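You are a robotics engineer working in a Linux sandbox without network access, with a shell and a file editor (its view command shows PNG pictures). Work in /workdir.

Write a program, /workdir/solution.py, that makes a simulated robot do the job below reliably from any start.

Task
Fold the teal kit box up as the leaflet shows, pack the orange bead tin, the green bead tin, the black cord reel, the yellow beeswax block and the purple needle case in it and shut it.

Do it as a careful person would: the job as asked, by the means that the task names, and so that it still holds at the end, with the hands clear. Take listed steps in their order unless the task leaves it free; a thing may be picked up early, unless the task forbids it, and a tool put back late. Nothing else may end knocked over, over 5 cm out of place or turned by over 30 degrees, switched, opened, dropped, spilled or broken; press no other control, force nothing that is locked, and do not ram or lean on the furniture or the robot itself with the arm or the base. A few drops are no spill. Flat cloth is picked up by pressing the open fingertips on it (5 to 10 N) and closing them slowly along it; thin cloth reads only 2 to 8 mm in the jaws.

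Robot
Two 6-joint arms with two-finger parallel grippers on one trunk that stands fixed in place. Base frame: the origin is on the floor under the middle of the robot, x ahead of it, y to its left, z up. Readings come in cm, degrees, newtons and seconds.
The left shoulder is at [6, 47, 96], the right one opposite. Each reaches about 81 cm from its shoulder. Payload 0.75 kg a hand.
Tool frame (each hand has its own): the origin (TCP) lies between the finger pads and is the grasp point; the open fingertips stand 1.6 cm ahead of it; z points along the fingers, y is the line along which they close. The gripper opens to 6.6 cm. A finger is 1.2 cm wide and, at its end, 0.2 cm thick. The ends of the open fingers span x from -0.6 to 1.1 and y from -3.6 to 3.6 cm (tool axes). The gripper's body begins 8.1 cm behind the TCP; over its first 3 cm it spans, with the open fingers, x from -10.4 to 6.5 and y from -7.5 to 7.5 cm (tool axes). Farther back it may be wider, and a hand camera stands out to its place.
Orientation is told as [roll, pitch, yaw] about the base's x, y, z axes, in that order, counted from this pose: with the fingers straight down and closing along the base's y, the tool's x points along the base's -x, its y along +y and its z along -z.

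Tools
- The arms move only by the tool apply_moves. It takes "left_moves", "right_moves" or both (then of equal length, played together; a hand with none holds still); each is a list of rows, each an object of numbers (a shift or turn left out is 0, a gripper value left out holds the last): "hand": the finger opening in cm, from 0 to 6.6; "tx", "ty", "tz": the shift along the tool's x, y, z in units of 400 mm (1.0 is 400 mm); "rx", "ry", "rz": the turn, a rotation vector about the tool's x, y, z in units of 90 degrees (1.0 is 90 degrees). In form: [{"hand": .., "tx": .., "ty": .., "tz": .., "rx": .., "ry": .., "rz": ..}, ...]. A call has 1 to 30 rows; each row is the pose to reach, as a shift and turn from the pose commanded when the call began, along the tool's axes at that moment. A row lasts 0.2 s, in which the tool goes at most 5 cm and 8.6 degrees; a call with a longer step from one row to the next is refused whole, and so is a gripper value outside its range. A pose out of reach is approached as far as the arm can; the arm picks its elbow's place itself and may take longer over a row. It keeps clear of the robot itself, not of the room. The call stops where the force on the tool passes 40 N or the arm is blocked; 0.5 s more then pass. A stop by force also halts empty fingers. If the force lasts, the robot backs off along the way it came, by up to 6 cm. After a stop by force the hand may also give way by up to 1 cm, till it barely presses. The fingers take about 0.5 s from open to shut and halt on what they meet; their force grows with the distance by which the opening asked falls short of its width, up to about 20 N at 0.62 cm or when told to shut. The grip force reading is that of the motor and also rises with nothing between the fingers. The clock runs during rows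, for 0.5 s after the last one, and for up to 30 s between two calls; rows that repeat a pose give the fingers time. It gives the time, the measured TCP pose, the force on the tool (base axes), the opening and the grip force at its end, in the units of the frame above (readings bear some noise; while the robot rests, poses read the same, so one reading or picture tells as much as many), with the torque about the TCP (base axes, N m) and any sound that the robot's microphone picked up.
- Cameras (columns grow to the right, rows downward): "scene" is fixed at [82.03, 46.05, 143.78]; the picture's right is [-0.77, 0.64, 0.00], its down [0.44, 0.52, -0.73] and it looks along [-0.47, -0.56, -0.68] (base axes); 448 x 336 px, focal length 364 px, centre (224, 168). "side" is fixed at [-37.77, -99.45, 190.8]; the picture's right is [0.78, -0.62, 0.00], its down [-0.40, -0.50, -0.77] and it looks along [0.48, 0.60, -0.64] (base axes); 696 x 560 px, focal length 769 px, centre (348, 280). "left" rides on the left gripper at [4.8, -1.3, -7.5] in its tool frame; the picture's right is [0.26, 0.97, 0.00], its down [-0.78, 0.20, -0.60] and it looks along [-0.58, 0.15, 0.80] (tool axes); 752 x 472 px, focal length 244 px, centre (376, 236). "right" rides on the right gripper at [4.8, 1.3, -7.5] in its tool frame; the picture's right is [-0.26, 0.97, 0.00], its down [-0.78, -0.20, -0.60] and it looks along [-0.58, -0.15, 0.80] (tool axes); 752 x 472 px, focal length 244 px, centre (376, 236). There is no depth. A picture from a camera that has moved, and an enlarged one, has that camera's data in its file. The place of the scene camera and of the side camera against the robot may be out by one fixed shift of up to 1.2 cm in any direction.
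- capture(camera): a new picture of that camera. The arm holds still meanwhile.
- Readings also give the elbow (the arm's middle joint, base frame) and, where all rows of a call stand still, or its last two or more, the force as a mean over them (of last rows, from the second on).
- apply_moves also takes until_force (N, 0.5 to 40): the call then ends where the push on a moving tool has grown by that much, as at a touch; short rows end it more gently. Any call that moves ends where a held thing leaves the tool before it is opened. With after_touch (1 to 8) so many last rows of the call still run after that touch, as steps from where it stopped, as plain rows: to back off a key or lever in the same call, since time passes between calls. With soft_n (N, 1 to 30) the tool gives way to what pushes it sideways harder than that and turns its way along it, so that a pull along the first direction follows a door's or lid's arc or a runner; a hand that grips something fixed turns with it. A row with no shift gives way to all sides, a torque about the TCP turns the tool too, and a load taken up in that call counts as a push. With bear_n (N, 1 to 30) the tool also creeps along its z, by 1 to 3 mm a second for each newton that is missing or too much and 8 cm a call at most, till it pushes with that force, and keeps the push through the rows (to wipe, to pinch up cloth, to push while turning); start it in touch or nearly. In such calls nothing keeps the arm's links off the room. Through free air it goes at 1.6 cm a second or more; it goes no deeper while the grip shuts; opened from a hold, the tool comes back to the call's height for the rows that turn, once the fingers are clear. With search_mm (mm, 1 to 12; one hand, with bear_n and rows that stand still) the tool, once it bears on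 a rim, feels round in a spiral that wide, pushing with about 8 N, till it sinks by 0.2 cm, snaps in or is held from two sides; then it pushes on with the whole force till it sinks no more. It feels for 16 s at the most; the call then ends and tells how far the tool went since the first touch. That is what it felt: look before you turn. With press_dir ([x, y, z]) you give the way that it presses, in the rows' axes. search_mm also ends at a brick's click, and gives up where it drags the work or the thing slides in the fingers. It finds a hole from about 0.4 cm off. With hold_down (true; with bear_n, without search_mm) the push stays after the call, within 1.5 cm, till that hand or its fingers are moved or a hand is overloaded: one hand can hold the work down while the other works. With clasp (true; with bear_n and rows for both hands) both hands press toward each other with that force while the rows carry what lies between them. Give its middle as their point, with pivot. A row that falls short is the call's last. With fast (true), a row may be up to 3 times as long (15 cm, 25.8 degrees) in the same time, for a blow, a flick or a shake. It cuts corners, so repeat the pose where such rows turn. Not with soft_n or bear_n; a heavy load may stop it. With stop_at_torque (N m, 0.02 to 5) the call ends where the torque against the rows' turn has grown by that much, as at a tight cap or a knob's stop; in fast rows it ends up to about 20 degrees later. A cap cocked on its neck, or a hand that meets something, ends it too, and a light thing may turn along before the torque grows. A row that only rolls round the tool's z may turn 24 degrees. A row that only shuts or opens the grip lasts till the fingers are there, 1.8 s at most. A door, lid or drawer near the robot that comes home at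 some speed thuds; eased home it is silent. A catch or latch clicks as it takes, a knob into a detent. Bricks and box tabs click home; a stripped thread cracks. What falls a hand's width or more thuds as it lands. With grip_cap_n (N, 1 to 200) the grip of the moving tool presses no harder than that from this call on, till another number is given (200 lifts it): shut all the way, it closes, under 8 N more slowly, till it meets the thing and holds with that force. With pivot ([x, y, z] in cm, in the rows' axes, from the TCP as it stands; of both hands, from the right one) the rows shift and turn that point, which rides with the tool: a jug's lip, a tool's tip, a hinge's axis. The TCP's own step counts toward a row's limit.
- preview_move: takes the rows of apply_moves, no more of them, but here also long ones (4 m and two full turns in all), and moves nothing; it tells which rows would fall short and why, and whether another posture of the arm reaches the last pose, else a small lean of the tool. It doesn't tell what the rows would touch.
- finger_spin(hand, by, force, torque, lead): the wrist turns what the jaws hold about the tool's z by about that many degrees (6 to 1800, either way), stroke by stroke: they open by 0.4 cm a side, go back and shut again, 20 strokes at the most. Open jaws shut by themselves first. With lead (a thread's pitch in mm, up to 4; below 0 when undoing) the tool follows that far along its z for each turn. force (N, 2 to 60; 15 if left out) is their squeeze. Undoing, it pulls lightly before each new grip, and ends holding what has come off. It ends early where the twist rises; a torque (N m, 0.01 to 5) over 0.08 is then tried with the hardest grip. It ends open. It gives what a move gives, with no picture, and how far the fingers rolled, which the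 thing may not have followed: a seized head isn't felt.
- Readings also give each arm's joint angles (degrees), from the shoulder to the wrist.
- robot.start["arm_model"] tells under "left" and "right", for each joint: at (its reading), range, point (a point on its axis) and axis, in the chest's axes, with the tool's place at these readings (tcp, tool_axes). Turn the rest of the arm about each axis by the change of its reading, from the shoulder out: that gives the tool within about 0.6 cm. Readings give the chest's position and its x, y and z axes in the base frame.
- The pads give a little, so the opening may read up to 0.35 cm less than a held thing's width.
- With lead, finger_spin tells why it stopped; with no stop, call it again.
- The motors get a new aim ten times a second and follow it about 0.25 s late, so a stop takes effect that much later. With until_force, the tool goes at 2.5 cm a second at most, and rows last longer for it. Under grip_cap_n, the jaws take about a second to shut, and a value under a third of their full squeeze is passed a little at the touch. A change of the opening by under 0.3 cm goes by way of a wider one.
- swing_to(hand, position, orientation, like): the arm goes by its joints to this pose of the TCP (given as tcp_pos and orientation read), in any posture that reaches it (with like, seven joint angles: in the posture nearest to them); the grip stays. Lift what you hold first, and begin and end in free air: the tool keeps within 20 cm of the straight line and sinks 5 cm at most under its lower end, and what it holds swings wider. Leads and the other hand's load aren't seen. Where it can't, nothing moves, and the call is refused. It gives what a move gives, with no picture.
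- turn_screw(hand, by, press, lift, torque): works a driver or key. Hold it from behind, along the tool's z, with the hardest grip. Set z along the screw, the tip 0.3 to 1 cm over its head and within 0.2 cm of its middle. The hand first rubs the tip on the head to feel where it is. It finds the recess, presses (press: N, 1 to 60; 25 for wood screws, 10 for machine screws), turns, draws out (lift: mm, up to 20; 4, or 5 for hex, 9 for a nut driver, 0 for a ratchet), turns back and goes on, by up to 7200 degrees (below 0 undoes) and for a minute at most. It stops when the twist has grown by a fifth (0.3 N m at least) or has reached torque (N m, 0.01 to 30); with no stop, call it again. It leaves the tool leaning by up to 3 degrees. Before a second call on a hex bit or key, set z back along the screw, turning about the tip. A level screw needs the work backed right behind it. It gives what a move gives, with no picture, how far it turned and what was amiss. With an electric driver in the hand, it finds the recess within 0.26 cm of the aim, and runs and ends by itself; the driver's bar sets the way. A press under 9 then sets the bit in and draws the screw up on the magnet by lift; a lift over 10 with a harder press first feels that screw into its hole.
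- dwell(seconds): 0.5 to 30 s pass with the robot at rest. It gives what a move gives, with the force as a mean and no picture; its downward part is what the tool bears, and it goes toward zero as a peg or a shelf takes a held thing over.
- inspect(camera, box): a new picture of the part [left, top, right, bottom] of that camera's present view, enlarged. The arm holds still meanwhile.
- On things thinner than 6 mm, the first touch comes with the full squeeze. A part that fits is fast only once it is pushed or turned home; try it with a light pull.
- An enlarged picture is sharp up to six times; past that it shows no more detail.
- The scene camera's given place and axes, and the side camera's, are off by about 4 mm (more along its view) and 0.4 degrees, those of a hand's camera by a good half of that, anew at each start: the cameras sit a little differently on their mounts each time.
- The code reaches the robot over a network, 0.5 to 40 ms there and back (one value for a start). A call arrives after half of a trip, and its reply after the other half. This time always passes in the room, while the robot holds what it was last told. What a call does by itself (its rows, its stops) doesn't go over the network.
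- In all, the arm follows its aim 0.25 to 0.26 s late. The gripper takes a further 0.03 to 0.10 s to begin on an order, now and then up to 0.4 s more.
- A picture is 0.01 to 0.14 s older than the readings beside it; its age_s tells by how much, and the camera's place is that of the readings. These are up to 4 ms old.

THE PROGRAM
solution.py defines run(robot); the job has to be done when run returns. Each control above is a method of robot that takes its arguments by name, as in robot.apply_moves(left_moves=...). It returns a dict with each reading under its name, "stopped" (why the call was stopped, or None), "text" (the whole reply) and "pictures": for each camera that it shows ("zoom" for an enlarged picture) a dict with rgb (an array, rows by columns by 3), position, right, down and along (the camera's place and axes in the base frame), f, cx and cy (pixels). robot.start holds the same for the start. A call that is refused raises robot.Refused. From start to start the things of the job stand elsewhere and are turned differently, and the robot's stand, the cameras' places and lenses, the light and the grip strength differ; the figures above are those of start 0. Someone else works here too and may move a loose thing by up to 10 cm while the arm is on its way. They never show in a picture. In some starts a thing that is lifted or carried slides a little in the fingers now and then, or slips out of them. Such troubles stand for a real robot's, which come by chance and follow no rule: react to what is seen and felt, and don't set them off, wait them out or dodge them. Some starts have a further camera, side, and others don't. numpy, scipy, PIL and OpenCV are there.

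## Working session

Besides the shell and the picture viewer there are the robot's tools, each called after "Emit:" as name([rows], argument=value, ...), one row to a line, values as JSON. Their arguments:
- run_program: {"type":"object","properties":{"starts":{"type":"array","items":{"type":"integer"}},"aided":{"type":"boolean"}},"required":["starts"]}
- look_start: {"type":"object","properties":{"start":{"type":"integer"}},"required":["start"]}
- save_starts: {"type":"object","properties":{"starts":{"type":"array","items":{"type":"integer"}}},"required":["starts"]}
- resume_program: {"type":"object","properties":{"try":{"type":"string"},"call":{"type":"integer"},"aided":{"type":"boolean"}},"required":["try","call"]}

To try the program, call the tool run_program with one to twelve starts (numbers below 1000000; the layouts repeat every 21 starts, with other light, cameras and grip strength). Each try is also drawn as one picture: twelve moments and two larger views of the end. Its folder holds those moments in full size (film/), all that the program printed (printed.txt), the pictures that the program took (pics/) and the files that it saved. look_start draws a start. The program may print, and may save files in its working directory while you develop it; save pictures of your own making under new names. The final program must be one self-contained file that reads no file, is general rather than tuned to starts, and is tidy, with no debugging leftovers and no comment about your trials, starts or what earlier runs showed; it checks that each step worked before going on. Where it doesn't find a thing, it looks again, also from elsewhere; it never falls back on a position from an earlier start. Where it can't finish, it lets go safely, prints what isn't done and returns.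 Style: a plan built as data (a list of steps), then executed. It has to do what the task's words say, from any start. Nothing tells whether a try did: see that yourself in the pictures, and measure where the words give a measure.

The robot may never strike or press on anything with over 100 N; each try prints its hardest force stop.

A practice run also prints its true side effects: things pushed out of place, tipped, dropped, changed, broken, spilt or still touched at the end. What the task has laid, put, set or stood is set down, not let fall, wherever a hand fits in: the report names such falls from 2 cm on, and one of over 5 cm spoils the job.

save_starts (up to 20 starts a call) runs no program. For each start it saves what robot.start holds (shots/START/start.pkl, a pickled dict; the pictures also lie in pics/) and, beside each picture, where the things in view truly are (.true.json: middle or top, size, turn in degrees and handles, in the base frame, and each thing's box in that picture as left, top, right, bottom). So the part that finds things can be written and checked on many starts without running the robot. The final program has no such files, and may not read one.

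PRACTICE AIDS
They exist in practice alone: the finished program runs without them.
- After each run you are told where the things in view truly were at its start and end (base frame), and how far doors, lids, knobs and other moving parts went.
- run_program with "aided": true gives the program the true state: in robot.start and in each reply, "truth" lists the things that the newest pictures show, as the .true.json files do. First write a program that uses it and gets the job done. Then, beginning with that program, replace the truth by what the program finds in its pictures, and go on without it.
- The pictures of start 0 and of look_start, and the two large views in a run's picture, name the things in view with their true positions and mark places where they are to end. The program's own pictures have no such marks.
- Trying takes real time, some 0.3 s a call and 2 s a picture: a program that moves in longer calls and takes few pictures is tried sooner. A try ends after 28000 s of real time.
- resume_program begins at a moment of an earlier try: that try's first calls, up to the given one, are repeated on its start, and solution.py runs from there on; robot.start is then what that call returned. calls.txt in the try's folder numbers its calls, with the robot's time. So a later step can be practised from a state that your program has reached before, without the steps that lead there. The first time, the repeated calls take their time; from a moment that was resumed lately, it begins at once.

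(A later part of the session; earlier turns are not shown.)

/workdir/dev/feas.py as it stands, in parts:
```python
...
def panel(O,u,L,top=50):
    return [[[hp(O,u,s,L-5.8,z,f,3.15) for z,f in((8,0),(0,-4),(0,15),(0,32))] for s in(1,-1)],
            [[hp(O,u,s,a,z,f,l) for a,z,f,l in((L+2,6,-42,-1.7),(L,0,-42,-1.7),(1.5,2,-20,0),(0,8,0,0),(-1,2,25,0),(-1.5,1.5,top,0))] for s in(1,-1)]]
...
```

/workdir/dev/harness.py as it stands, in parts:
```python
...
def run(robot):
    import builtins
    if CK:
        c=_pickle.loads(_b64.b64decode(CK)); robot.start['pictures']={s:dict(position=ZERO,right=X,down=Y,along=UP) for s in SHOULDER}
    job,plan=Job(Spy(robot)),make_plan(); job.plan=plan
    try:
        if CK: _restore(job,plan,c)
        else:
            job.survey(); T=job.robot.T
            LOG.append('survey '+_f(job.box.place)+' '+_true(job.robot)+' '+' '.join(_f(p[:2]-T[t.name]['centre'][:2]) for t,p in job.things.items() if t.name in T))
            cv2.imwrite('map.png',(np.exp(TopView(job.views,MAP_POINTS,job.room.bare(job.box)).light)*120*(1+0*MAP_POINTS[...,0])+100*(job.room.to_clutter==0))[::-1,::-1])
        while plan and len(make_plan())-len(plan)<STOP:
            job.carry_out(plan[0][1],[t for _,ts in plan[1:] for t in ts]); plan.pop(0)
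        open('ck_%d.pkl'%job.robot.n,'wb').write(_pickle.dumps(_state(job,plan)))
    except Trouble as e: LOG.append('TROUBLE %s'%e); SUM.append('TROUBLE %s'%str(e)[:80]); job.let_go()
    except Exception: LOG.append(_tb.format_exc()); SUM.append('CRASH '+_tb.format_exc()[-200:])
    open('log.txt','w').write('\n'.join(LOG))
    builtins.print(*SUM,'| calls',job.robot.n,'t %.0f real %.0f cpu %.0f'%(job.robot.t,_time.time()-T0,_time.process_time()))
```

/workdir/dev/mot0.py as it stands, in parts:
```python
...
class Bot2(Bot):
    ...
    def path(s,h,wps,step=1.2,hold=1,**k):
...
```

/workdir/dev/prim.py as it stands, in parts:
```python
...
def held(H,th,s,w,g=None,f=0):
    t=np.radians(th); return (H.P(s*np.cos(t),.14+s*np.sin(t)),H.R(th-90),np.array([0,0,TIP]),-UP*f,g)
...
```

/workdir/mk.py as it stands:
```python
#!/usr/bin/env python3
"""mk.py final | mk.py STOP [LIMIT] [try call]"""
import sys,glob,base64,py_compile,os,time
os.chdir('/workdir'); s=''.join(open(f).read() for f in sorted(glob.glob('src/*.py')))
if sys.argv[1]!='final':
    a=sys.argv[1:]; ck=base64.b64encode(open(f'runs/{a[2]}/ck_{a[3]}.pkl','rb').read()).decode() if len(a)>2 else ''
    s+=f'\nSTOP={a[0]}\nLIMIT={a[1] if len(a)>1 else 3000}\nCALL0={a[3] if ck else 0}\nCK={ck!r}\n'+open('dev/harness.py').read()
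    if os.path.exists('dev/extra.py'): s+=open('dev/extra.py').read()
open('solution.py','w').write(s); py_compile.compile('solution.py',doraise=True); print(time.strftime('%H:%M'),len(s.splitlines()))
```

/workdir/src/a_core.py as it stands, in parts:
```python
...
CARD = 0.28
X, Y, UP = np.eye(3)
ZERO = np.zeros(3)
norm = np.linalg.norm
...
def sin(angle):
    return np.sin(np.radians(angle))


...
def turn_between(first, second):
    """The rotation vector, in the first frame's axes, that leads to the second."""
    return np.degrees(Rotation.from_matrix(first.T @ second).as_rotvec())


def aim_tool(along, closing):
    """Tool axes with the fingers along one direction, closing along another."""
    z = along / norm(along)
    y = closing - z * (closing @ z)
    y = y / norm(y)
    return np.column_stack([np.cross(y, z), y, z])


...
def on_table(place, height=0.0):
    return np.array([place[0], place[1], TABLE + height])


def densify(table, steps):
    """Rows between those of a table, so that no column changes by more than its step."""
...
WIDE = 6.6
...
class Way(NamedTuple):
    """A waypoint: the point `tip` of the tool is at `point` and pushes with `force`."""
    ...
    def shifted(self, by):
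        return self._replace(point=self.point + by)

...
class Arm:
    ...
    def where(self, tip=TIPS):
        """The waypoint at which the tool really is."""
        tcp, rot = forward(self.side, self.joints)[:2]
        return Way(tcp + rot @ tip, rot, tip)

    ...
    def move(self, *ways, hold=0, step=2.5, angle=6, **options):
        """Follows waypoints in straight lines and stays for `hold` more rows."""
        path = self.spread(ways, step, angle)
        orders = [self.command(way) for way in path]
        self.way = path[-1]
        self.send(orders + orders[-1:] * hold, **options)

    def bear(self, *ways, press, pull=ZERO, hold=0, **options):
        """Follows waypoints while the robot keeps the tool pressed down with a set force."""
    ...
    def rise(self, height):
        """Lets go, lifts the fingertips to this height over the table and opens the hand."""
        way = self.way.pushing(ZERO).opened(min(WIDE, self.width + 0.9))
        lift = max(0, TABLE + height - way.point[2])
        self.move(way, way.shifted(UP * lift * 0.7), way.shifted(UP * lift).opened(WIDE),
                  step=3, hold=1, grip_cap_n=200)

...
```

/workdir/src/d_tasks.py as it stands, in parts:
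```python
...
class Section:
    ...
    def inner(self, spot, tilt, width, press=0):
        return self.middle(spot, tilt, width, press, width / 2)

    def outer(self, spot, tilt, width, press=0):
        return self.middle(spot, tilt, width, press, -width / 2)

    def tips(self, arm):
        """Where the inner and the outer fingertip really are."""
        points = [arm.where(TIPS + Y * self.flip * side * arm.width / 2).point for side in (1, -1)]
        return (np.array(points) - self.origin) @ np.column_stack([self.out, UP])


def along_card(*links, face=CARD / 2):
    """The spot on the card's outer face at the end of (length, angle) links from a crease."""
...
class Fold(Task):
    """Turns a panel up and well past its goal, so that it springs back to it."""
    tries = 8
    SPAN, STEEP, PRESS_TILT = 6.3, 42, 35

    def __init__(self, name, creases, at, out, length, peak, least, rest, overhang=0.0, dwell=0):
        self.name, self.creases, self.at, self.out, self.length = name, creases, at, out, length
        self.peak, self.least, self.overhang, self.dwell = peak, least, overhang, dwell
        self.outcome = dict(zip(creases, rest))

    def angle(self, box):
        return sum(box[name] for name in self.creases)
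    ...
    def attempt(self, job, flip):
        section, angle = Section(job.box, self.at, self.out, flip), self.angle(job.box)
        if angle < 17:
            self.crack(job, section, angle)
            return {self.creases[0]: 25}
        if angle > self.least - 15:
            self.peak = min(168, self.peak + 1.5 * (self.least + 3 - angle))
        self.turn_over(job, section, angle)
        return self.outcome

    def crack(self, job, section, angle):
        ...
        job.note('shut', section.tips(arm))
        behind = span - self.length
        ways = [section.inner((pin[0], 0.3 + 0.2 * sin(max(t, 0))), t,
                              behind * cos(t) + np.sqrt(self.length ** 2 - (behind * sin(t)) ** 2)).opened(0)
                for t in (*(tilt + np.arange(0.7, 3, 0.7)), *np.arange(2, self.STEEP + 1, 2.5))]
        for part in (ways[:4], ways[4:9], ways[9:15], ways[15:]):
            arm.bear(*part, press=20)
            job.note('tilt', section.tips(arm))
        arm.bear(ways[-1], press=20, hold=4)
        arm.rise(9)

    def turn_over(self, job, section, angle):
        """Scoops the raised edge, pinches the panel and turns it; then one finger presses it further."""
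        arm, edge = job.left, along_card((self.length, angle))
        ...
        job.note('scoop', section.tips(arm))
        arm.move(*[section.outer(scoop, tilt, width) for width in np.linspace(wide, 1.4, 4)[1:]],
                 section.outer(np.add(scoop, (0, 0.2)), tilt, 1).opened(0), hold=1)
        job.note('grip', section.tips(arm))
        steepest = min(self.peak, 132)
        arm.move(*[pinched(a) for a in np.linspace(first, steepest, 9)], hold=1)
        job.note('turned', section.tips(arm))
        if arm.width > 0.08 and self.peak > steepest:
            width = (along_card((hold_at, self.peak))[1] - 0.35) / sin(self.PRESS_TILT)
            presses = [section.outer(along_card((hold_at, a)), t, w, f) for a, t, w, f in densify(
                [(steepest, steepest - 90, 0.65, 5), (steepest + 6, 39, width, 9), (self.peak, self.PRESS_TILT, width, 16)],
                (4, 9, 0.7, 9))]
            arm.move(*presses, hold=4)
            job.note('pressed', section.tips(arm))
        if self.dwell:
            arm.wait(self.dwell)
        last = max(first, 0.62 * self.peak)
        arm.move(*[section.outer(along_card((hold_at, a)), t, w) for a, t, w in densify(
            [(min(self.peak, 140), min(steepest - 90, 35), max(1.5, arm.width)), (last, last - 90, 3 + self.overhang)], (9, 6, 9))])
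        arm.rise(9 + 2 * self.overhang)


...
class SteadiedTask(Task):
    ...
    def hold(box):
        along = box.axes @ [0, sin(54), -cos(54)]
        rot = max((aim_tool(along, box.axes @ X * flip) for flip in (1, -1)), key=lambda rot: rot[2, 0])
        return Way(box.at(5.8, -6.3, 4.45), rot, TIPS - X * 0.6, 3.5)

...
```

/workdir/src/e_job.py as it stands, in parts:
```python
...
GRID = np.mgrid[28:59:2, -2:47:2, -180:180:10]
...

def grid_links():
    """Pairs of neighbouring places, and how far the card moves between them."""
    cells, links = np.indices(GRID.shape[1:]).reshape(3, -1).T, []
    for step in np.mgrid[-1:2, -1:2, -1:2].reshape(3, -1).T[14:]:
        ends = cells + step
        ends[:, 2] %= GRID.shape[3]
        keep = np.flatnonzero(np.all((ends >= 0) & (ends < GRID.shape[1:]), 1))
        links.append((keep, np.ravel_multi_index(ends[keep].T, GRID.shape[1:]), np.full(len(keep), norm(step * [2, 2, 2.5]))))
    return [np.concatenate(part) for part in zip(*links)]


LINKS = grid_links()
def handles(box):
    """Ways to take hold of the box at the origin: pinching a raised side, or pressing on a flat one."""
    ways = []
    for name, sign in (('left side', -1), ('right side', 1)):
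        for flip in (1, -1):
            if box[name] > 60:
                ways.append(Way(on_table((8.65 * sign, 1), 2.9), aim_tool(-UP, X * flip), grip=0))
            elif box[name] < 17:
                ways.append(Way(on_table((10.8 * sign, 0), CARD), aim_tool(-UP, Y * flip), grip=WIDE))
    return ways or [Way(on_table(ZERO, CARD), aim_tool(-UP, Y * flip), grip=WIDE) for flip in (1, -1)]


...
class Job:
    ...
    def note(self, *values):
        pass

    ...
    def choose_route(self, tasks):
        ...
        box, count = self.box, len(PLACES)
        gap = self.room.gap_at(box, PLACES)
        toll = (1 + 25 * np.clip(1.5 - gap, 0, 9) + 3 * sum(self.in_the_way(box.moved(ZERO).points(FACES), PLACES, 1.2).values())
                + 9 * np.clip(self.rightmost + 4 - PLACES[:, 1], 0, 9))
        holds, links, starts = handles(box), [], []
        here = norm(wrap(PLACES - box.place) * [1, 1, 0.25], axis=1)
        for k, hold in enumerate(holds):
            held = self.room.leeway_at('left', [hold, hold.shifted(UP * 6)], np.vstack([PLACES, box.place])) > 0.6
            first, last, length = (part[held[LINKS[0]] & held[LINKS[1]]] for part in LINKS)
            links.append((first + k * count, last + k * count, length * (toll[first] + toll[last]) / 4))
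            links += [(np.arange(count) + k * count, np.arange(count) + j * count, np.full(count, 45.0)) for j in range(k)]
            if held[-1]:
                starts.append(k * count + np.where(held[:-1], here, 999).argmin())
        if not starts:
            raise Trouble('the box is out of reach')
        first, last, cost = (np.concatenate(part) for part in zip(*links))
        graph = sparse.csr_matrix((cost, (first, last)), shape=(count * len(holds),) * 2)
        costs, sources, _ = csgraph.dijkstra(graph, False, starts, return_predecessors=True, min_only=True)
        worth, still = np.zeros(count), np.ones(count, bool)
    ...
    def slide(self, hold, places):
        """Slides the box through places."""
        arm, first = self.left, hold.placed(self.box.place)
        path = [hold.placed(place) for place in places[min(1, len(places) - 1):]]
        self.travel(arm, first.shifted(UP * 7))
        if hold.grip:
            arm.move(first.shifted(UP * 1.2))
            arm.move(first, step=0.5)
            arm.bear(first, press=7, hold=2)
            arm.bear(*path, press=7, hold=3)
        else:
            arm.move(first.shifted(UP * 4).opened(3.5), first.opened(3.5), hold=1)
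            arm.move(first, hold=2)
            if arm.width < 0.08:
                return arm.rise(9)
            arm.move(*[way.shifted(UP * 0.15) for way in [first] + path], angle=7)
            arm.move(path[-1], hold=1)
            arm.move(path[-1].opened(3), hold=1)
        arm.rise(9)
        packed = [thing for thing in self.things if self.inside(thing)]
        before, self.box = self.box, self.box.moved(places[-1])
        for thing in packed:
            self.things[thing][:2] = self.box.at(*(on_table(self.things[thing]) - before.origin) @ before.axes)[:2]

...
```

```bash
cd /workdir && cat runs/078_start9/log.txt | head -40; echo; echo; cat runs/078_start0/log.txt
```

```text
survey [37.73,7.21,-82.84]  @37.9,7.4,-82 t0 [-0.61,-0.16] [-0.09,-0.36] [-0.48,-0.56] [-0.65,0.0] [-0.43,-0.52]
# left side call 43 t=48
  51 level 0.11 [[-2.47,0.17],[3.86,0.02]] w6.33 g1 F18 | LS1 @37.9,7.0,-81 t0
  52 level 0.06 [[-2.48,0.16],[3.82,-0.05]] w6.30 g0 F24 | LS0 @37.9,7.0,-81 t0
  53 level 0.00 [[-2.47,0.18],[3.83,-0.08]] w6.30 g0 F23 | LS0 @37.9,7.0,-81 t0
  54 shut [[-2.15,0.17],[3.82,-0.06]] w5.97 g10 F20 | LS0 @37.9,7.0,-81 t0
  55 tilt [[-2.14,0.18],[3.8,0.19]] w5.94 g9 F24 | LS4 @37.9,7.0,-81 t0
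  56 tilt [[-2.09,0.21],[3.57,1.56]] w5.82 g10 F24 | LS22 @37.9,7.0,-81 t0
  57 tilt [[-1.89,0.29],[2.82,2.86]] w5.37 g5 F24 | LS42 @37.9,7.0,-81 t0
  58 tilt [[-0.8,0.36],[2.17,3.4]] w4.26 g8 F22 | LS54 @37.9,7.0,-81 t0
  62 look 0 0.85 [1.25] w6.57 g0 F1 | LS23 @38.3,5.9,-82 t0
  64 look 1 0.85 [0.82] w6.57 g0 F2 | LS23 @38.3,5.9,-82 t0
= est LID1 LS24 RS-1 RF-1 @38.0,5.7,-82
= tru LS23 @38.3,5.9,-82 t0
  64 end w6.57 g0 F2 | LS23 @38.3,5.9,-82 t0
# left side call 64 t=84
! left side: the box is out of reach
  67 look 0 0.86 [1.14] w6.57 g0 F-4 | LS23 @38.3,5.9,-82 t0
= est FW-2 IW1 BW-1 LID3 FL-2 LS24 LW1 RS-2 RF-2 RB1 RW-2 @38.0,5.7,-82
= tru LS23 @38.3,5.9,-82 t0
  67 end w6.57 g0 F-4 | LS23 @38.3,5.9,-82 t0
# left side call 67 t=87
! left side: the box is out of reach
  70 look 0 0.85 [1.15] w6.57 g0 F1 | LS23 @38.3,5.9,-82 t0
= est FW-2 IW2 BW-2 LID3 FL-2 LS23 LW1 RS-2 RF-2 RB1 RW-2 @38.0,5.7,-82
= tru LS23 @38.3,5.9,-82 t0
  70 end w6.57 g0 F1 | LS23 @38.3,5.9,-82 t0
# left side call 70 t=90
! left side: the box is out of reach
  73 look 0 0.85 [1.15] w6.57 g0 F1 | LS23 @38.3,5.9,-82 t0
= est FW-3 WT1 IW2 BW-2 LID3 FL-2 LS23 LF1 LW2 RS-2 RF-2 RB1 RW-2 @38.0,5.7,-82
= tru LS23 @38.3,5.9,-82 t0
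  73 end w6.57 g0 F1 | LS23 @38.3,5.9,-82 t0
# left side call 73 t=92
! left side: the box is out of reach
  76 look 0 0.86 [1.15] w6.57 g0 F1 | LS23 @38.3,5.9,-82 t0
= est FW-3 WT1 IW3 BW-2 LID3 FL-2 LS23 LF1 LW2 RS-2 RF-2 RB1 RW-2 @38.0,5.7,-82
= tru LS23 @38.3,5.9,-82 t0
  76 end w6.57 g0 F1 | LS23 @38.3,5.9,-82 t0
# left side call 76 t=95


survey [38.58,0.33,14.7]  @37.9,0.2,14 t0 [0.55,0.45] [-0.1,1.15] [0.95,-0.05] [0.8,0.0] [1.0,0.04]
# left side call 42 t=42
  42 route [42.0,14.0,50.0] 3.12 9.69 1 w6.61 g0 F-3 | LS0 @37.9,0.2,14 t0
  50 look 0 0.87 [] w6.61 g0 F-3 | LS0 @43.3,9.9,27 t0
  60 level 0.05 [[-2.3,0.19],[3.96,-0.02]] w6.26 g0 F17 | LS0 @43.3,10.0,27 t0
  61 level 0.05 [[-2.3,0.18],[3.93,-0.03]] w6.23 g0 F21 | LS0 @43.3,10.0,27 t0
  62 level 0.01 [[-2.31,0.18],[3.92,-0.07]] w6.23 g0 F24 | LS0 @43.3,10.0,27 t0
  63 shut [[-2.28,0.19],[3.9,-0.06]] w6.19 g11 F21 | LS0 @43.3,10.0,27 t0
  64 tilt [[-2.27,0.18],[3.89,0.14]] w6.16 g11 F22 | LS3 @43.3,10.0,27 t0
  65 tilt [[-2.27,0.2],[3.64,1.5]] w6.05 g12 F23 | LS22 @43.3,10.1,27 t0
  66 tilt [[-1.4,0.32],[-0.47,0.8]] w1.05 g0 F12 | LS13 @42.5,10.2,27 t0
  67 tilt [[-1.2,0.29],[-1.2,0.29]] w0.00 g0 F20 | LS13 @42.2,10.2,26 t0
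  71 look 0 0.82 [1.08] w6.61 g0 F3 | LS13 @42.5,10.1,27 t0
= est BW1 LID-1 FL-2 LS13 RW-2 @43.2,10.4,27
= tru LS13 @42.5,10.1,27 t0
  71 end w6.61 g0 F3 | LS13 @42.5,10.1,27 t0
# left side call 71 t=95
  81 level 0.04 [[-2.56,0.2],[3.76,-0.02]] w6.33 g0 F18 | LS13 @42.9,10.5,27 t0
  82 shut [[-2.59,0.18],[3.7,-0.02]] w6.30 g11 F18 | LS14 @42.9,10.5,27 t0
  83 tilt [[-2.57,0.17],[3.69,0.24]] w6.26 g10 F22 | LS17 @42.9,10.5,27 t0
  84 tilt [[-2.56,0.21],[3.32,1.5]] w6.02 g11 F23 | LS36 @42.9,10.5,27 t0
  85 tilt [[-1.11,0.32],[2.66,2.4]] w4.30 g9 F22 | LS50 @43.1,10.6,27 t0
  86 tilt [[-0.66,0.35],[2.14,2.99]] w3.85 g12 F23 | LS61 @43.2,10.7,26 t0
  90 look 0 0.78 [0.61] w6.54 g0 F2 | LS30 @44.4,11.5,28 t0
  92 look 1 0.80 [0.56] w6.54 g0 F1 | LS30 @44.4,11.5,28 t0
= est FW1 WT-1 FL-2 LS31 RF1 RB-1 RW-2 @45.1,11.6,28
= tru LS30 @44.4,11.5,28 t0
  92 end w6.54 g0 F1 | LS30 @44.4,11.5,28 t0
# left side call 92 t=130
  95 scoop [[-0.88,1.98],[2.79,0.49]] w3.95 g0 F1 | LS30 @44.6,11.7,28 t0
  96 grip [[0.81,1.51],[1.74,1.12]] w1.01 g20 F5 | LS35 @45.3,12.2,29 t0
  97 turned [[-2.27,1.91],[-2.12,2.05]] w0.21 g20 F8 | LS132 @44.8,12.0,28 t0
  98 pressed [[-2.44,0.3],[-1.19,1.24]] w1.57 g0 F27 | LS125 @44.8,12.0,28 t0
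  102 look 0 0.86 [0.38] w6.54 g0 F2 | LS69 @47.5,13.3,31 t0
= est WT-1 FL-2 LS69 RS-1 RB-1 RW-3 @48.0,13.5,32
= tru LS69 @47.5,13.3,31 t0
  102 end w6.54 g0 F2 | LS69 @47.5,13.3,31 t0
# left side call 102 t=151
  105 scoop [[-2.56,2.19],[1.39,2.18]] w3.95 g0 F2 | LS69 @47.5,13.3,31 t0
  106 grip [[0.56,2.42],[0.77,2.42]] w0.21 g20 F-3 | LS89 @47.0,12.8,31 t1
  107 turned [[-1.03,1.62],[-0.88,1.76]] w0.21 g20 F8 | LS133 @47.0,13.1,31 t0
  108 pressed [[-2.01,0.29],[-0.68,1.31]] w1.68 g0 F27 | LS135 @47.0,13.1,31 t0
  112 look 0 0.87 [0.43] w6.61 g0 F-3 | LS77 @50.0,15.0,33 t0
= est FW2 WT-1 BW2 LID-2 FL-3 LS77 LF-1 LB-1 RB-1 RW-3 @50.2,14.9,34
= tru LS77 LF-1 LB-1 @50.0,15.0,33 t0
  112 end w6.61 g0 F-3 | LS77 @50.0,15.0,33 t0
# left side call 112 t=168
  115 scoop [[-3.22,2.45],[0.77,2.46]] w3.99 g0 F1 | LS77 @50.0,15.0,33 t0
  116 grip [[0.06,2.6],[0.27,2.6]] w0.21 g21 F0 | LS89 @49.5,14.6,34 t0
  117 turned [[-1.52,1.77],[-1.37,1.92]] w0.21 g20 F8 | LS132 @49.4,14.7,34 t0
  118 pressed [[-1.73,0.33],[-0.9,0.97]] w1.05 g9 F29 | LS142 @49.4,14.8,34 t0
  122 look 0 0.86 [0.37] w6.54 g0 F1 | LS82 @51.2,16.0,36 t0
= est BW2 LID-2 FL-2 LS82 RS-2 RW-3 @51.7,16.4,36
= tru LS82 @51.2,16.0,36 t0
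  122 end w6.54 g0 F1 | LS82 @51.2,16.0,36 t0
# left side call 122 t=186
  125 scoop [[-3.38,2.5],[0.57,2.49]] w3.95 g0 F1 | LS82 @51.2,16.0,36 t0
  126 grip [[-0.23,2.74],[-0.02,2.74]] w0.21 g20 F-3 | LS89 @51.3,16.1,35 t1
  127 turned [[-1.49,1.74],[-1.34,1.88]] w0.21 g20 F7 | LS132 @51.0,16.1,36 t0
  128 pressed [[-1.73,0.3],[-0.9,0.94]] w1.05 g9 F29 | LS142 @51.0,16.1,36 t0
  132 look 0 0.86 [0.38] w6.61 g0 F3 | LS82 @51.7,16.3,37 t0
= est IW1 BW3 LID-2 FL-3 LS83 LF-4 LB-3 RB1 RW-2 @52.2,16.6,38
= tru LS82 LF-3 LB-3 @51.7,16.3,37 t0
  132 end w6.61 g0 F3 | LS82 @51.7,16.3,37 t0
# left side call 132 t=204
  132 route [42.0,16.0,50.0] 3.80 11.85 1 w6.61 g0 F3 | LS82 @51.7,16.3,37 t0
  141 look 0 0.87 [] w6.61 g0 F2 | LS82 @41.5,15.8,49 t0
  144 scoop [[-3.57,2.28],[0.42,2.29]] w3.99 g0 F-4 | LS83 @41.7,16.0,49 t0
  145 grip [[-0.37,2.69],[-0.16,2.69]] w0.21 g21 F-3 | LS89 @41.8,16.1,50 t0
  146 turned [[-1.97,1.88],[-1.82,2.02]] w0.21 g20 F8 | LS133 @41.6,16.0,50 t0
  147 pressed [[-1.84,0.35],[-1.09,0.92]] w0.94 g7 F28 | LS140 @41.6,16.1,50 t0
  151 look 0 0.88 [0.36] w6.58 g0 F1 | LS82 @43.3,17.8,52 t0
= est IW2 FL-2 LS83 RB-1 RW-2 @44.0,18.1,53
= tru LS82 LF-1 LB-1 @43.3,17.8,52 t0
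  151 end w6.58 g0 F1 | LS82 @43.3,17.8,52 t0
# left side call 151 t=234
  154 scoop [[-3.56,2.37],[0.43,2.37]] w3.99 g0 F-5 | LS82 @43.4,18.0,53 t0
  155 grip [[-0.35,2.69],[-0.14,2.69]] w0.21 g20 F-2 | LS89 @43.5,18.1,53 t0
  156 turned [[-1.87,1.89],[-1.72,2.03]] w0.21 g20 F7 | LS132 @43.3,18.1,53 t0
  157 pressed [[-1.99,0.33],[-1.19,0.94]] w1.01 g8 F28 | LS142 @43.3,18.1,53 t0
  161 look 0 0.87 [0.38] w6.54 g0 F2 | LS83 @44.8,19.9,55 t0
= est WT-1 IW2 BW1 FL-2 LS84 LF-2 LB-2 RW-2 @45.3,20.2,56
= tru LS83 LF-2 LB-2 @44.8,19.9,55 t0
  161 end w6.54 g0 F2 | LS83 @44.8,19.9,55 t0
TROUBLE the left side doesn't stay as it should
```

```bash
cd /workdir && python3 - <<'E'
import re
p='src/d_tasks.py'; s=open(p).read()
s=s.replace("SPAN, STEEP, PRESS_TILT = 6.3, 42, 35","SPAN, STEEP, PRESS_TILT = 6.3, 42, 14")
s=s.replace("""        arm.bear(ways[-1], press=20, hold=4)
        arm.rise(9)
""","""        arm.bear(ways[-1], press=20, hold=4)
        pin, width = section.tips(arm)[0], arm.width
        arm.bear(*[section.inner(pin, self.STEEP, w) for w in np.linspace(width, WIDE, 4)], press=8, hold=1)
        arm.rise(9)
""")
s=s.replace("""            width = (along_card((hold_at, self.peak))[1] - 0.35) / sin(self.PRESS_TILT)
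            presses = [section.outer(along_card((hold_at, a)), t, w, f) for a, t, w, f in densify(
                [(steepest, steepest - 90, 0.65, 5), (steepest + 6, 39, width, 9), (self.peak, self.PRESS_TILT, width, 16)],
                (4, 9, 0.7, 9))]
            arm.move(*presses, hold=4)
""","""            width = min(6, (along_card((hold_at, self.peak))[1] - 0.3) / sin(self.PRESS_TILT))
            presses = [section.outer(along_card((hold_at, a)), t, w, f) for a, t, w, f in densify(
                [(steepest, steepest - 90, 0.65, 3), (steepest + 1, 30, width * 0.4, 3), (steepest + 2, self.PRESS_TILT, width, 3),
                 (self.peak, self.PRESS_TILT, width, 9)], (4, 5, 0.6, 9))]
            arm.move(*presses, hold=4)
""")
s=s.replace("""        last = max(first, 0.62 * self.peak)
        arm.move(*[section.outer(along_card((hold_at, a)), t, w) for a, t, w in densify(
            [(min(self.peak, 140), min(steepest - 90, 35), max(1.5, arm.width)), (last, last - 90, 3 + self.overhang)], (9, 6, 9))])
""","""        width = max(arm.width, 3 + self.overhang)
        arm.move(*[section.outer(along_card((hold_at, a)), t, w) for a, t, w in densify(
            [(self.peak, min(steepest - 90, self.PRESS_TILT), max(1.5, arm.width)), (65, -5, width)], (11, 6, 9))])
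""")
s=s.replace("""            self.peak = min(168, self.peak + 1.5 * (self.least + 3 - angle))
""","""            self.peak, self.least = min(165, self.peak + self.least + 1 - angle), self.least - 1.5
""")
open(p,'w').write(s)
p='src/e_job.py'; s=open(p).read()
s=s.replace('''def grid_links():
    """Pairs of neighbouring places, and how far the card moves between them."""''','''def grid_links():
    """Pairs of neighbouring places, and how far the card shifts and turns between them."""''')
s=s.replace("""        links.append((keep, np.ravel_multi_index(ends[keep].T, GRID.shape[1:]), np.full(len(keep), norm(step * [2, 2, 2.5]))))
""","""        links.append((keep, np.ravel_multi_index(ends[keep].T, GRID.shape[1:]), np.tile(step * [2, 2, 2.5], (len(keep), 1))))
""")
s=s.replace('''    """Ways to take hold of the box at the origin: pinching a raised side, or pressing on a flat one."""
    ways = []
    for name, sign in (('left side', -1), ('right side', 1)):
        for flip in (1, -1):
            if box[name] > 60:
                ways.append(Way(on_table((8.65 * sign, 1), 2.9), aim_tool(-UP, X * flip), grip=0))
            elif box[name] < 17:
                ways.append(Way(on_table((10.8 * sign, 0), CARD), aim_tool(-UP, Y * flip), grip=WIDE))
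    return ways or [Way(on_table(ZERO, CARD), aim_tool(-UP, Y * flip), grip=WIDE) for flip in (1, -1)]
''','''    """Ways to take hold of the box at the origin: pinching a raised side, or pressing on a small flat panel."""
    pinches, presses = [], []
    for side, sign in (('left', -1), ('right', 1)):
        for flip in (1, -1):
            if box[side + ' side'] > 60:
                pinches.append(Way(on_table((8.65 * sign, 1), 2.9), aim_tool(-UP, X * flip), grip=0))
            presses += [Way(on_table((x * sign, y), CARD), aim_tool(-UP, Y * flip), grip=6)
                        for part, x, y in (('side', 10.8, 0), ('wing', 9.6, 17.4)) if box[f'{side} {part}'] < 15]
    return pinches + presses * (len(pinches) < 4)
''')
s=s.replace("""            first, last, length = (part[held[LINKS[0]] & held[LINKS[1]]] for part in LINKS)
            links.append((first + k * count, last + k * count, length * (toll[first] + toll[last]) / 4))
""","""            first, last, step = (part[held[LINKS[0]] & held[LINKS[1]]] for part in LINKS)
            length = norm(step * [1, 1, 5 if hold.grip else 1], axis=1)
            links.append((first + k * count, last + k * count, length * (toll[first] + toll[last]) / 4))
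""")
s=s.replace("""            arm.bear(first, press=7, hold=2)
            arm.bear(*path, press=7, hold=3)
""","""            arm.bear(first, press=16, hold=3)
            arm.bear(*path, press=16, hold=3)
            self.note('dragged', path[-1].point - arm.where().point, turn_between(arm.where().rot, path[-1].rot))
            arm.bear(path[-1].shifted((path[-1].point - arm.where().point) * [1, 1, 0]), press=16, hold=3)
            arm.way = arm.where()
""")
open(p,'w').write(s)
p='dev/harness.py'; s=open(p).read()
s=s.replace("[::-1,::-1])","[::-1,::-1].clip(0,255).astype(np.uint8))")
open(p,'w').write(s)
E
./mk.py 2 1200
```

```text
00:44 1889
```

Emit:
run_program(starts=[9,0,4], aided=true)

```text
start 9: the program ran to its end; ended at 170 s after 117 calls; force stops 1, the hardest at 50 N; side effects: none; picture: runs/079_start9/film.png
truly, at the start (base frame, cm): teal kit box middle [37.9, 7.4, 74.1], turned -82.0 degrees; orange bead tin middle [39.0, -19.6, 75.0], turned 92.0 degrees; teal kit box inside top [38.1, 7.4, 74.3], turned -82.0 degrees; green bead tin middle [28.4, -14.0, 75.0], turned 93.0 degrees; black cord reel middle [47.0, -20.6, 75.1], turned -157.0 degrees; yellow beeswax block middle [52.5, -11.2, 74.9], turned -32.0 degrees; purple needle case middle [38.1, -11.8, 74.8], turned -72.0 degrees; teal kit box front wall middle [29.4, 6.2, 74.1], turned to -0.0 degrees (shut 90.0, open 0.0); teal kit box wall top middle [27.0, 5.8, 74.1], turned to -0.0 degrees (shut 90.0, open 0.0); teal kit box right side middle [39.4, -3.4, 74.1], turned to 0.0 degrees (shut 90.0, open 0.0); teal kit box inner wall middle [24.5, 5.5, 74.1], turned to 0.0 degrees (shut 90.0, open 0.0); teal kit box right front ear middle [30.7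, -4.5, 74.1], turned to -0.0 degrees (shut 90.0, open 0.0); teal kit box back wall middle [46.4, 8.5, 74.1], turned to -0.0 degrees (shut 90.0, open 0.0); teal kit box left side middle [36.4, 18.1, 74.1], turned to 0.0 degrees (shut 90.0, open 0.0); teal kit box left front ear middle [27.7, 16.8, 74.1], turned to -0.0 degrees (shut 90.0, open 0.0); teal kit box right back ear middle [47.8, -2.2, 74.1], turned to 0.0 degrees (shut 90.0, open 0.0)
truly, at the end (base frame, cm): teal kit box middle [39.5, 2.0, 74.1], turned -78.0 degrees; orange bead tin middle [39.0, -19.6, 75.0], turned 92.0 degrees; teal kit box inside top [39.7, 2.0, 74.3], turned -78.0 degrees; green bead tin middle [28.4, -14.0, 75.0], turned 93.0 degrees; black cord reel middle [47.0, -20.6, 75.1], turned -157.0 degrees; yellow beeswax block middle [52.5, -11.2, 74.9], turned -32.0 degrees; purple needle case middle [38.8, -14.7, 74.8], turned -78.0 degrees; teal kit box left side middle [37.4, 11.8, 75.8], turned to 50.1 degrees (shut 90.0, open 0.0); teal kit box left back ear middle [45.7, 13.6, 75.8], turned to 0.1 degrees (shut 90.0, open 0.0); teal kit box left front ear middle [28.8, 9.9, 75.8], turned to -0.1 degrees (shut 90.0, open 0.0); red warp roller middle [47.6, 44.0, 77.0], turned -90.0 degrees; teal kit box left lid wing middle [53.9, 15.1, 74.2], turned to 0.2 degrees (shut 90.0, open 0.0); teal kit box back wall middle [47.9, 3.8, 74.2], turned to 0.0 degrees (shut 90.0, open 0.0); green cloth roller middle [47.6, 51.2, 77.0], turned -90.0 degrees; brass thumb nut middle [57.7, 44.3, 75.4], turned 90.0 degrees; teal kit box lid middle [55.7, 5.5, 74.2], turned to -0.0 degrees (shut 90.0, open 0.0)
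truly, parts that move: teal kit box front wall turns from 90 (shut) to 0 (open) degrees: -0 at the start, -0 to 0.5 on the way, 0.1 at the end; teal kit box wall top turns from 90 (shut) to 0 (open) degrees: -0 at the start, -0 to -0 on the way, -0 at the end; teal kit box right side turns from 90 (shut) to 0 (open) degrees: 0 at the start, 0 to 0.2 on the way, 0.2 at the end; teal kit box inner wall turns from 90 (shut) to 0 (open) degrees: 0 at the start, 0 to 0 on the way, -0 at the end; teal kit box right front ear turns from 90 (shut) to 0 (open) degrees: -0 at the start, -0 to 0.5 on the way, 0.5 at the end; teal kit box back wall turns from 90 (shut) to 0 (open) degrees: -0 at the start, -0 to 0.2 on the way, 0 at the end; teal kit box left side turns from 90 (shut) to 0 (open) degrees: 0 at the start, 0 to 131.4 on the way, 50.1 at the end; teal kit box left front ear turns from 90 (shut) to 0 (open) degrees: -0 at the start, -0.1 to -0 on the way, -0.1 at the end
! LS11 LS29 LS63 ! LS50 ! LS51 ! LS51 ! LS51 ! LS51 TROUBLE the left side doesn't stay as it should | calls 117 t 170 real 140 cpu 11

start 0: the program ran to its end; ended at 267 s after 166 calls; force stops 1, the hardest at 46 N; side effects: none; picture: runs/079_start0/film.png
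truly, at the start (base frame, cm): teal kit box middle [37.9, 0.2, 74.1], turned 14.0 degrees; orange bead tin middle [43.3, -22.2, 75.0], turned -88.0 degrees; teal kit box inside top [37.8, 0.3, 74.3], turned 14.0 degrees; green bead tin middle [33.0, -22.5, 75.0], turned 96.0 degrees; black cord reel middle [53.1, -14.1, 75.1], turned 121.0 degrees; yellow beeswax block middle [50.8, -20.9, 74.9], turned -136.0 degrees; purple needle case middle [59.8, -14.3, 74.8], turned 33.0 degrees; teal kit box back wall middle [35.8, 8.5, 74.1], turned to -0.0 degrees (shut 90.0, open 0.0); teal kit box lid middle [33.8, 16.3, 74.1], turned to -0.0 degrees (shut 90.0, open 0.0); teal kit box left back ear middle [25.3, 5.7, 74.1], turned to 0.0 degrees (shut 90.0, open 0.0); teal kit box left lid wing middle [24.2, 14.1, 74.1], turned to 0.0 degrees (shut 90.0, open 0.0); teal kit box right back ear middle [46.2, 11.1, 74.1], turned to 0.0 degrees (shut 90.0, open 0.0); teal kit box left side middle [27.4, -2.5, 74.1], turned to 0.0 degrees (shut 90.0, open 0.0); teal kit box right lid wing middle [43.2, 19.0, 74.1], turned to 0.0 degrees (shut 90.0, open 0.0); teal kit box right side middle [48.4, 2.8, 74.1], turned to 0.0 degrees (shut 90.0, open 0.0); teal kit box lid flap middle [31.9, 23.6, 74.1], turned to 0.0 degrees (shut 90.0, open 0.0)
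truly, at the end (base frame, cm): teal kit box middle [49.1, 25.0, 74.2], turned 61.0 degrees; orange bead tin middle [43.3, -22.2, 75.0], turned -88.0 degrees; teal kit box inside top [49.0, 25.1, 74.3], turned 61.0 degrees; green bead tin middle [33.0, -22.5, 75.0], turned 96.0 degrees; black cord reel middle [53.1, -14.1, 75.1], turned 121.0 degrees; yellow beeswax block middle [50.8, -20.9, 74.9], turned -136.0 degrees; purple needle case middle [59.8, -14.3, 74.8], turned 33.0 degrees; teal kit box left back ear middle [37.2, 21.2, 76.2], turned to -1.1 degrees (shut 90.0, open 0.0); teal kit box left side middle [44.7, 17.0, 76.3], turned to 77.1 degrees (shut 90.0, open 0.0); teal kit box back wall middle [41.7, 29.2, 74.2], turned to -0.0 degrees (shut 90.0, open 0.0); teal kit box left lid wing middle [29.6, 24.7, 74.2], turned to 0.2 degrees (shut 90.0, open 0.0); teal kit box lid middle [34.6, 33.1, 74.2], turned to 0.0 degrees (shut 90.0, open 0.0); teal kit box left front ear middle [52.4, 12.7, 76.2], turned to -1.1 degrees (shut 90.0, open 0.0); teal kit box lid flap middle [28.0, 36.8, 74.2], turned to 0.0 degrees (shut 90.0, open 0.0); teal kit box right back ear middle [47.0, 38.6, 74.2], turned to 0.6 degrees (shut 90.0, open 0.0); teal kit box front wall middle [56.6, 20.9, 74.2], turned to 0.1 degrees (shut 90.0, open 0.0)
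truly, parts that move: teal kit box back wall turns from 90 (shut) to 0 (open) degrees: -0 at the start, -0.4 to 0.4 on the way, -0 at the end; teal kit box lid turns from 90 (shut) to 0 (open) degrees: -0 at the start, -0.3 to -0 on the way, 0 at the end; teal kit box left back ear turns from 90 (shut) to 0 (open) degrees: 0 at the start, -1.1 to 1 on the way, -1.1 at the end; teal kit box left lid wing turns from 90 (shut) to 0 (open) degrees: 0 at the start, 0 to 0.2 on the way, 0.2 at the end; teal kit box right back ear turns from 90 (shut) to 0 (open) degrees: 0 at the start, 0 to 0.6 on the way, 0.6 at the end; teal kit box left side turns from 90 (shut) to 0 (open) degrees: 0 at the start, 0 to 132.6 on the way, 77.1 at the end; teal kit box right lid wing turns from 90 (shut) to 0 (open) degrees: 0 at the start, 0 to 0.2 on the way, 0.2 at the end; teal kit box right side turns from 90 (shut) to 0 (open) degrees: 0 at the start, 0 to 0.4 on the way, 0.3 at the end
! LS6 LS26 LS68 LS71 LS65 LS68 LS67 LS78 TROUBLE the left side doesn't stay as it should | calls 166 t 267 real 214 cpu 11

start 4: the program ran to its end; ended at 284 s after 166 calls; force stops 1, the hardest at 63 N; side effects: none; picture: runs/079_start4/film.png
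truly, at the start (base frame, cm): teal kit box middle [38.5, 36.5, 74.1], turned -134.0 degrees; orange bead tin middle [29.8, 1.4, 75.0], turned 157.0 degrees; teal kit box inside top [38.7, 36.4, 74.3], turned -134.0 degrees; green bead tin middle [28.3, 9.5, 75.0], turned -92.0 degrees; black cord reel middle [48.3, -4.1, 75.1], turned -46.0 degrees; yellow beeswax block middle [39.0, 2.6, 74.9], turned 6.0 degrees; purple needle case middle [55.3, -0.4, 74.8], turned -23.0 degrees; teal kit box right side middle [31.0, 28.8, 74.1], turned to 0.0 degrees (shut 90.0, open 0.0); teal kit box right back ear middle [37.1, 22.9, 74.1], turned to 0.0 degrees (shut 90.0, open 0.0); teal kit box back wall middle [44.7, 30.6, 74.1], turned to -0.0 degrees (shut 90.0, open 0.0); teal kit box right front ear middle [24.7, 34.9, 74.1], turned to -0.0 degrees (shut 90.0, open 0.0); teal kit box front wall middle [32.4, 42.5, 74.1], turned to -0.0 degrees (shut 90.0, open 0.0); teal kit box wall top middle [30.6, 44.2, 74.1], turned to -0.0 degrees (shut 90.0, open 0.0); teal kit box inner wall middle [28.8, 45.9, 74.1], turned to -0.0 degrees (shut 90.0, open 0.0); teal kit box right lid wing middle [43.8, 17.7, 74.1], turned to 0.0 degrees (shut 90.0, open 0.0); teal kit box lid middle [50.5, 24.9, 74.1], turned to -0.0 degrees (shut 90.0, open 0.0)
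truly, at the end (base frame, cm): teal kit box middle [48.4, 25.2, 74.2], turned 68.0 degrees; orange bead tin middle [29.8, 1.4, 75.0], turned 157.0 degrees; teal kit box inside top [48.3, 25.2, 74.3], turned 68.0 degrees; green bead tin middle [28.3, 9.5, 75.0], turned -92.0 degrees; black cord reel middle [48.3, -4.1, 75.1], turned -46.0 degrees; yellow beeswax block middle [39.0, 2.6, 74.9], turned 6.0 degrees; purple needle case middle [55.3, -0.4, 74.8], turned -23.0 degrees; teal kit box lid middle [33.0, 31.5, 74.1], turned to 0.0 degrees (shut 90.0, open 0.0); teal kit box back wall middle [40.5, 28.4, 74.2], turned to -0.0 degrees (shut 90.0, open 0.0); teal kit box left lid wing middle [29.1, 22.5, 74.2], turned to 0.2 degrees (shut 90.0, open 0.0); teal kit box right back ear middle [44.1, 37.2, 76.1], turned to -0.8 degrees (shut 90.0, open 0.0); teal kit box lid flap middle [26.0, 34.3, 74.1], turned to 0.0 degrees (shut 90.0, open 0.0); teal kit box left back ear middle [36.5, 18.4, 74.2], turned to 0.5 degrees (shut 90.0, open 0.0); teal kit box right lid wing middle [36.5, 40.6, 74.2], turned to 0.5 degrees (shut 90.0, open 0.0); teal kit box right side middle [52.0, 34.0, 76.1], turned to 66.1 degrees (shut 90.0, open 0.0); teal kit box left side middle [44.3, 15.2, 74.2], turned to 0.3 degrees (shut 90.0, open 0.0)
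truly, parts that move: teal kit box right side turns from 90 (shut) to 0 (open) degrees: 0 at the start, 0 to 133 on the way, 66.1 at the end; teal kit box right back ear turns from 90 (shut) to 0 (open) degrees: 0 at the start, -0.8 to 0.1 on the way, -0.8 at the end; teal kit box back wall turns from 90 (shut) to 0 (open) degrees: -0 at the start, -0.1 to 0.2 on the way, -0 at the end; teal kit box right front ear turns from 90 (shut) to 0 (open) degrees: -0 at the start, -0.8 to 0.1 on the way, -0.8 at the end; teal kit box front wall turns from 90 (shut) to 0 (open) degrees: -0 at the start, -0 to 0.5 on the way, 0.1 at the end; teal kit box wall top turns from 90 (shut) to 0 (open) degrees: -0 at the start, -0.2 to -0 on the way, -0.1 at the end; teal kit box inner wall turns from 90 (shut) to 0 (open) degrees: -0 at the start, -0 to -0 on the way, 0 at the end; teal kit box right lid wing turns from 90 (shut) to 0 (open) degrees: 0 at the start, 0 to 0.5 on the way, 0.5 at the end
! RS9 RS34 RS64 RS70 RS59 RS62 RS75 RS66 TROUBLE the right side doesn't stay as it should | calls 166 t 284 real 227 cpu 17
```

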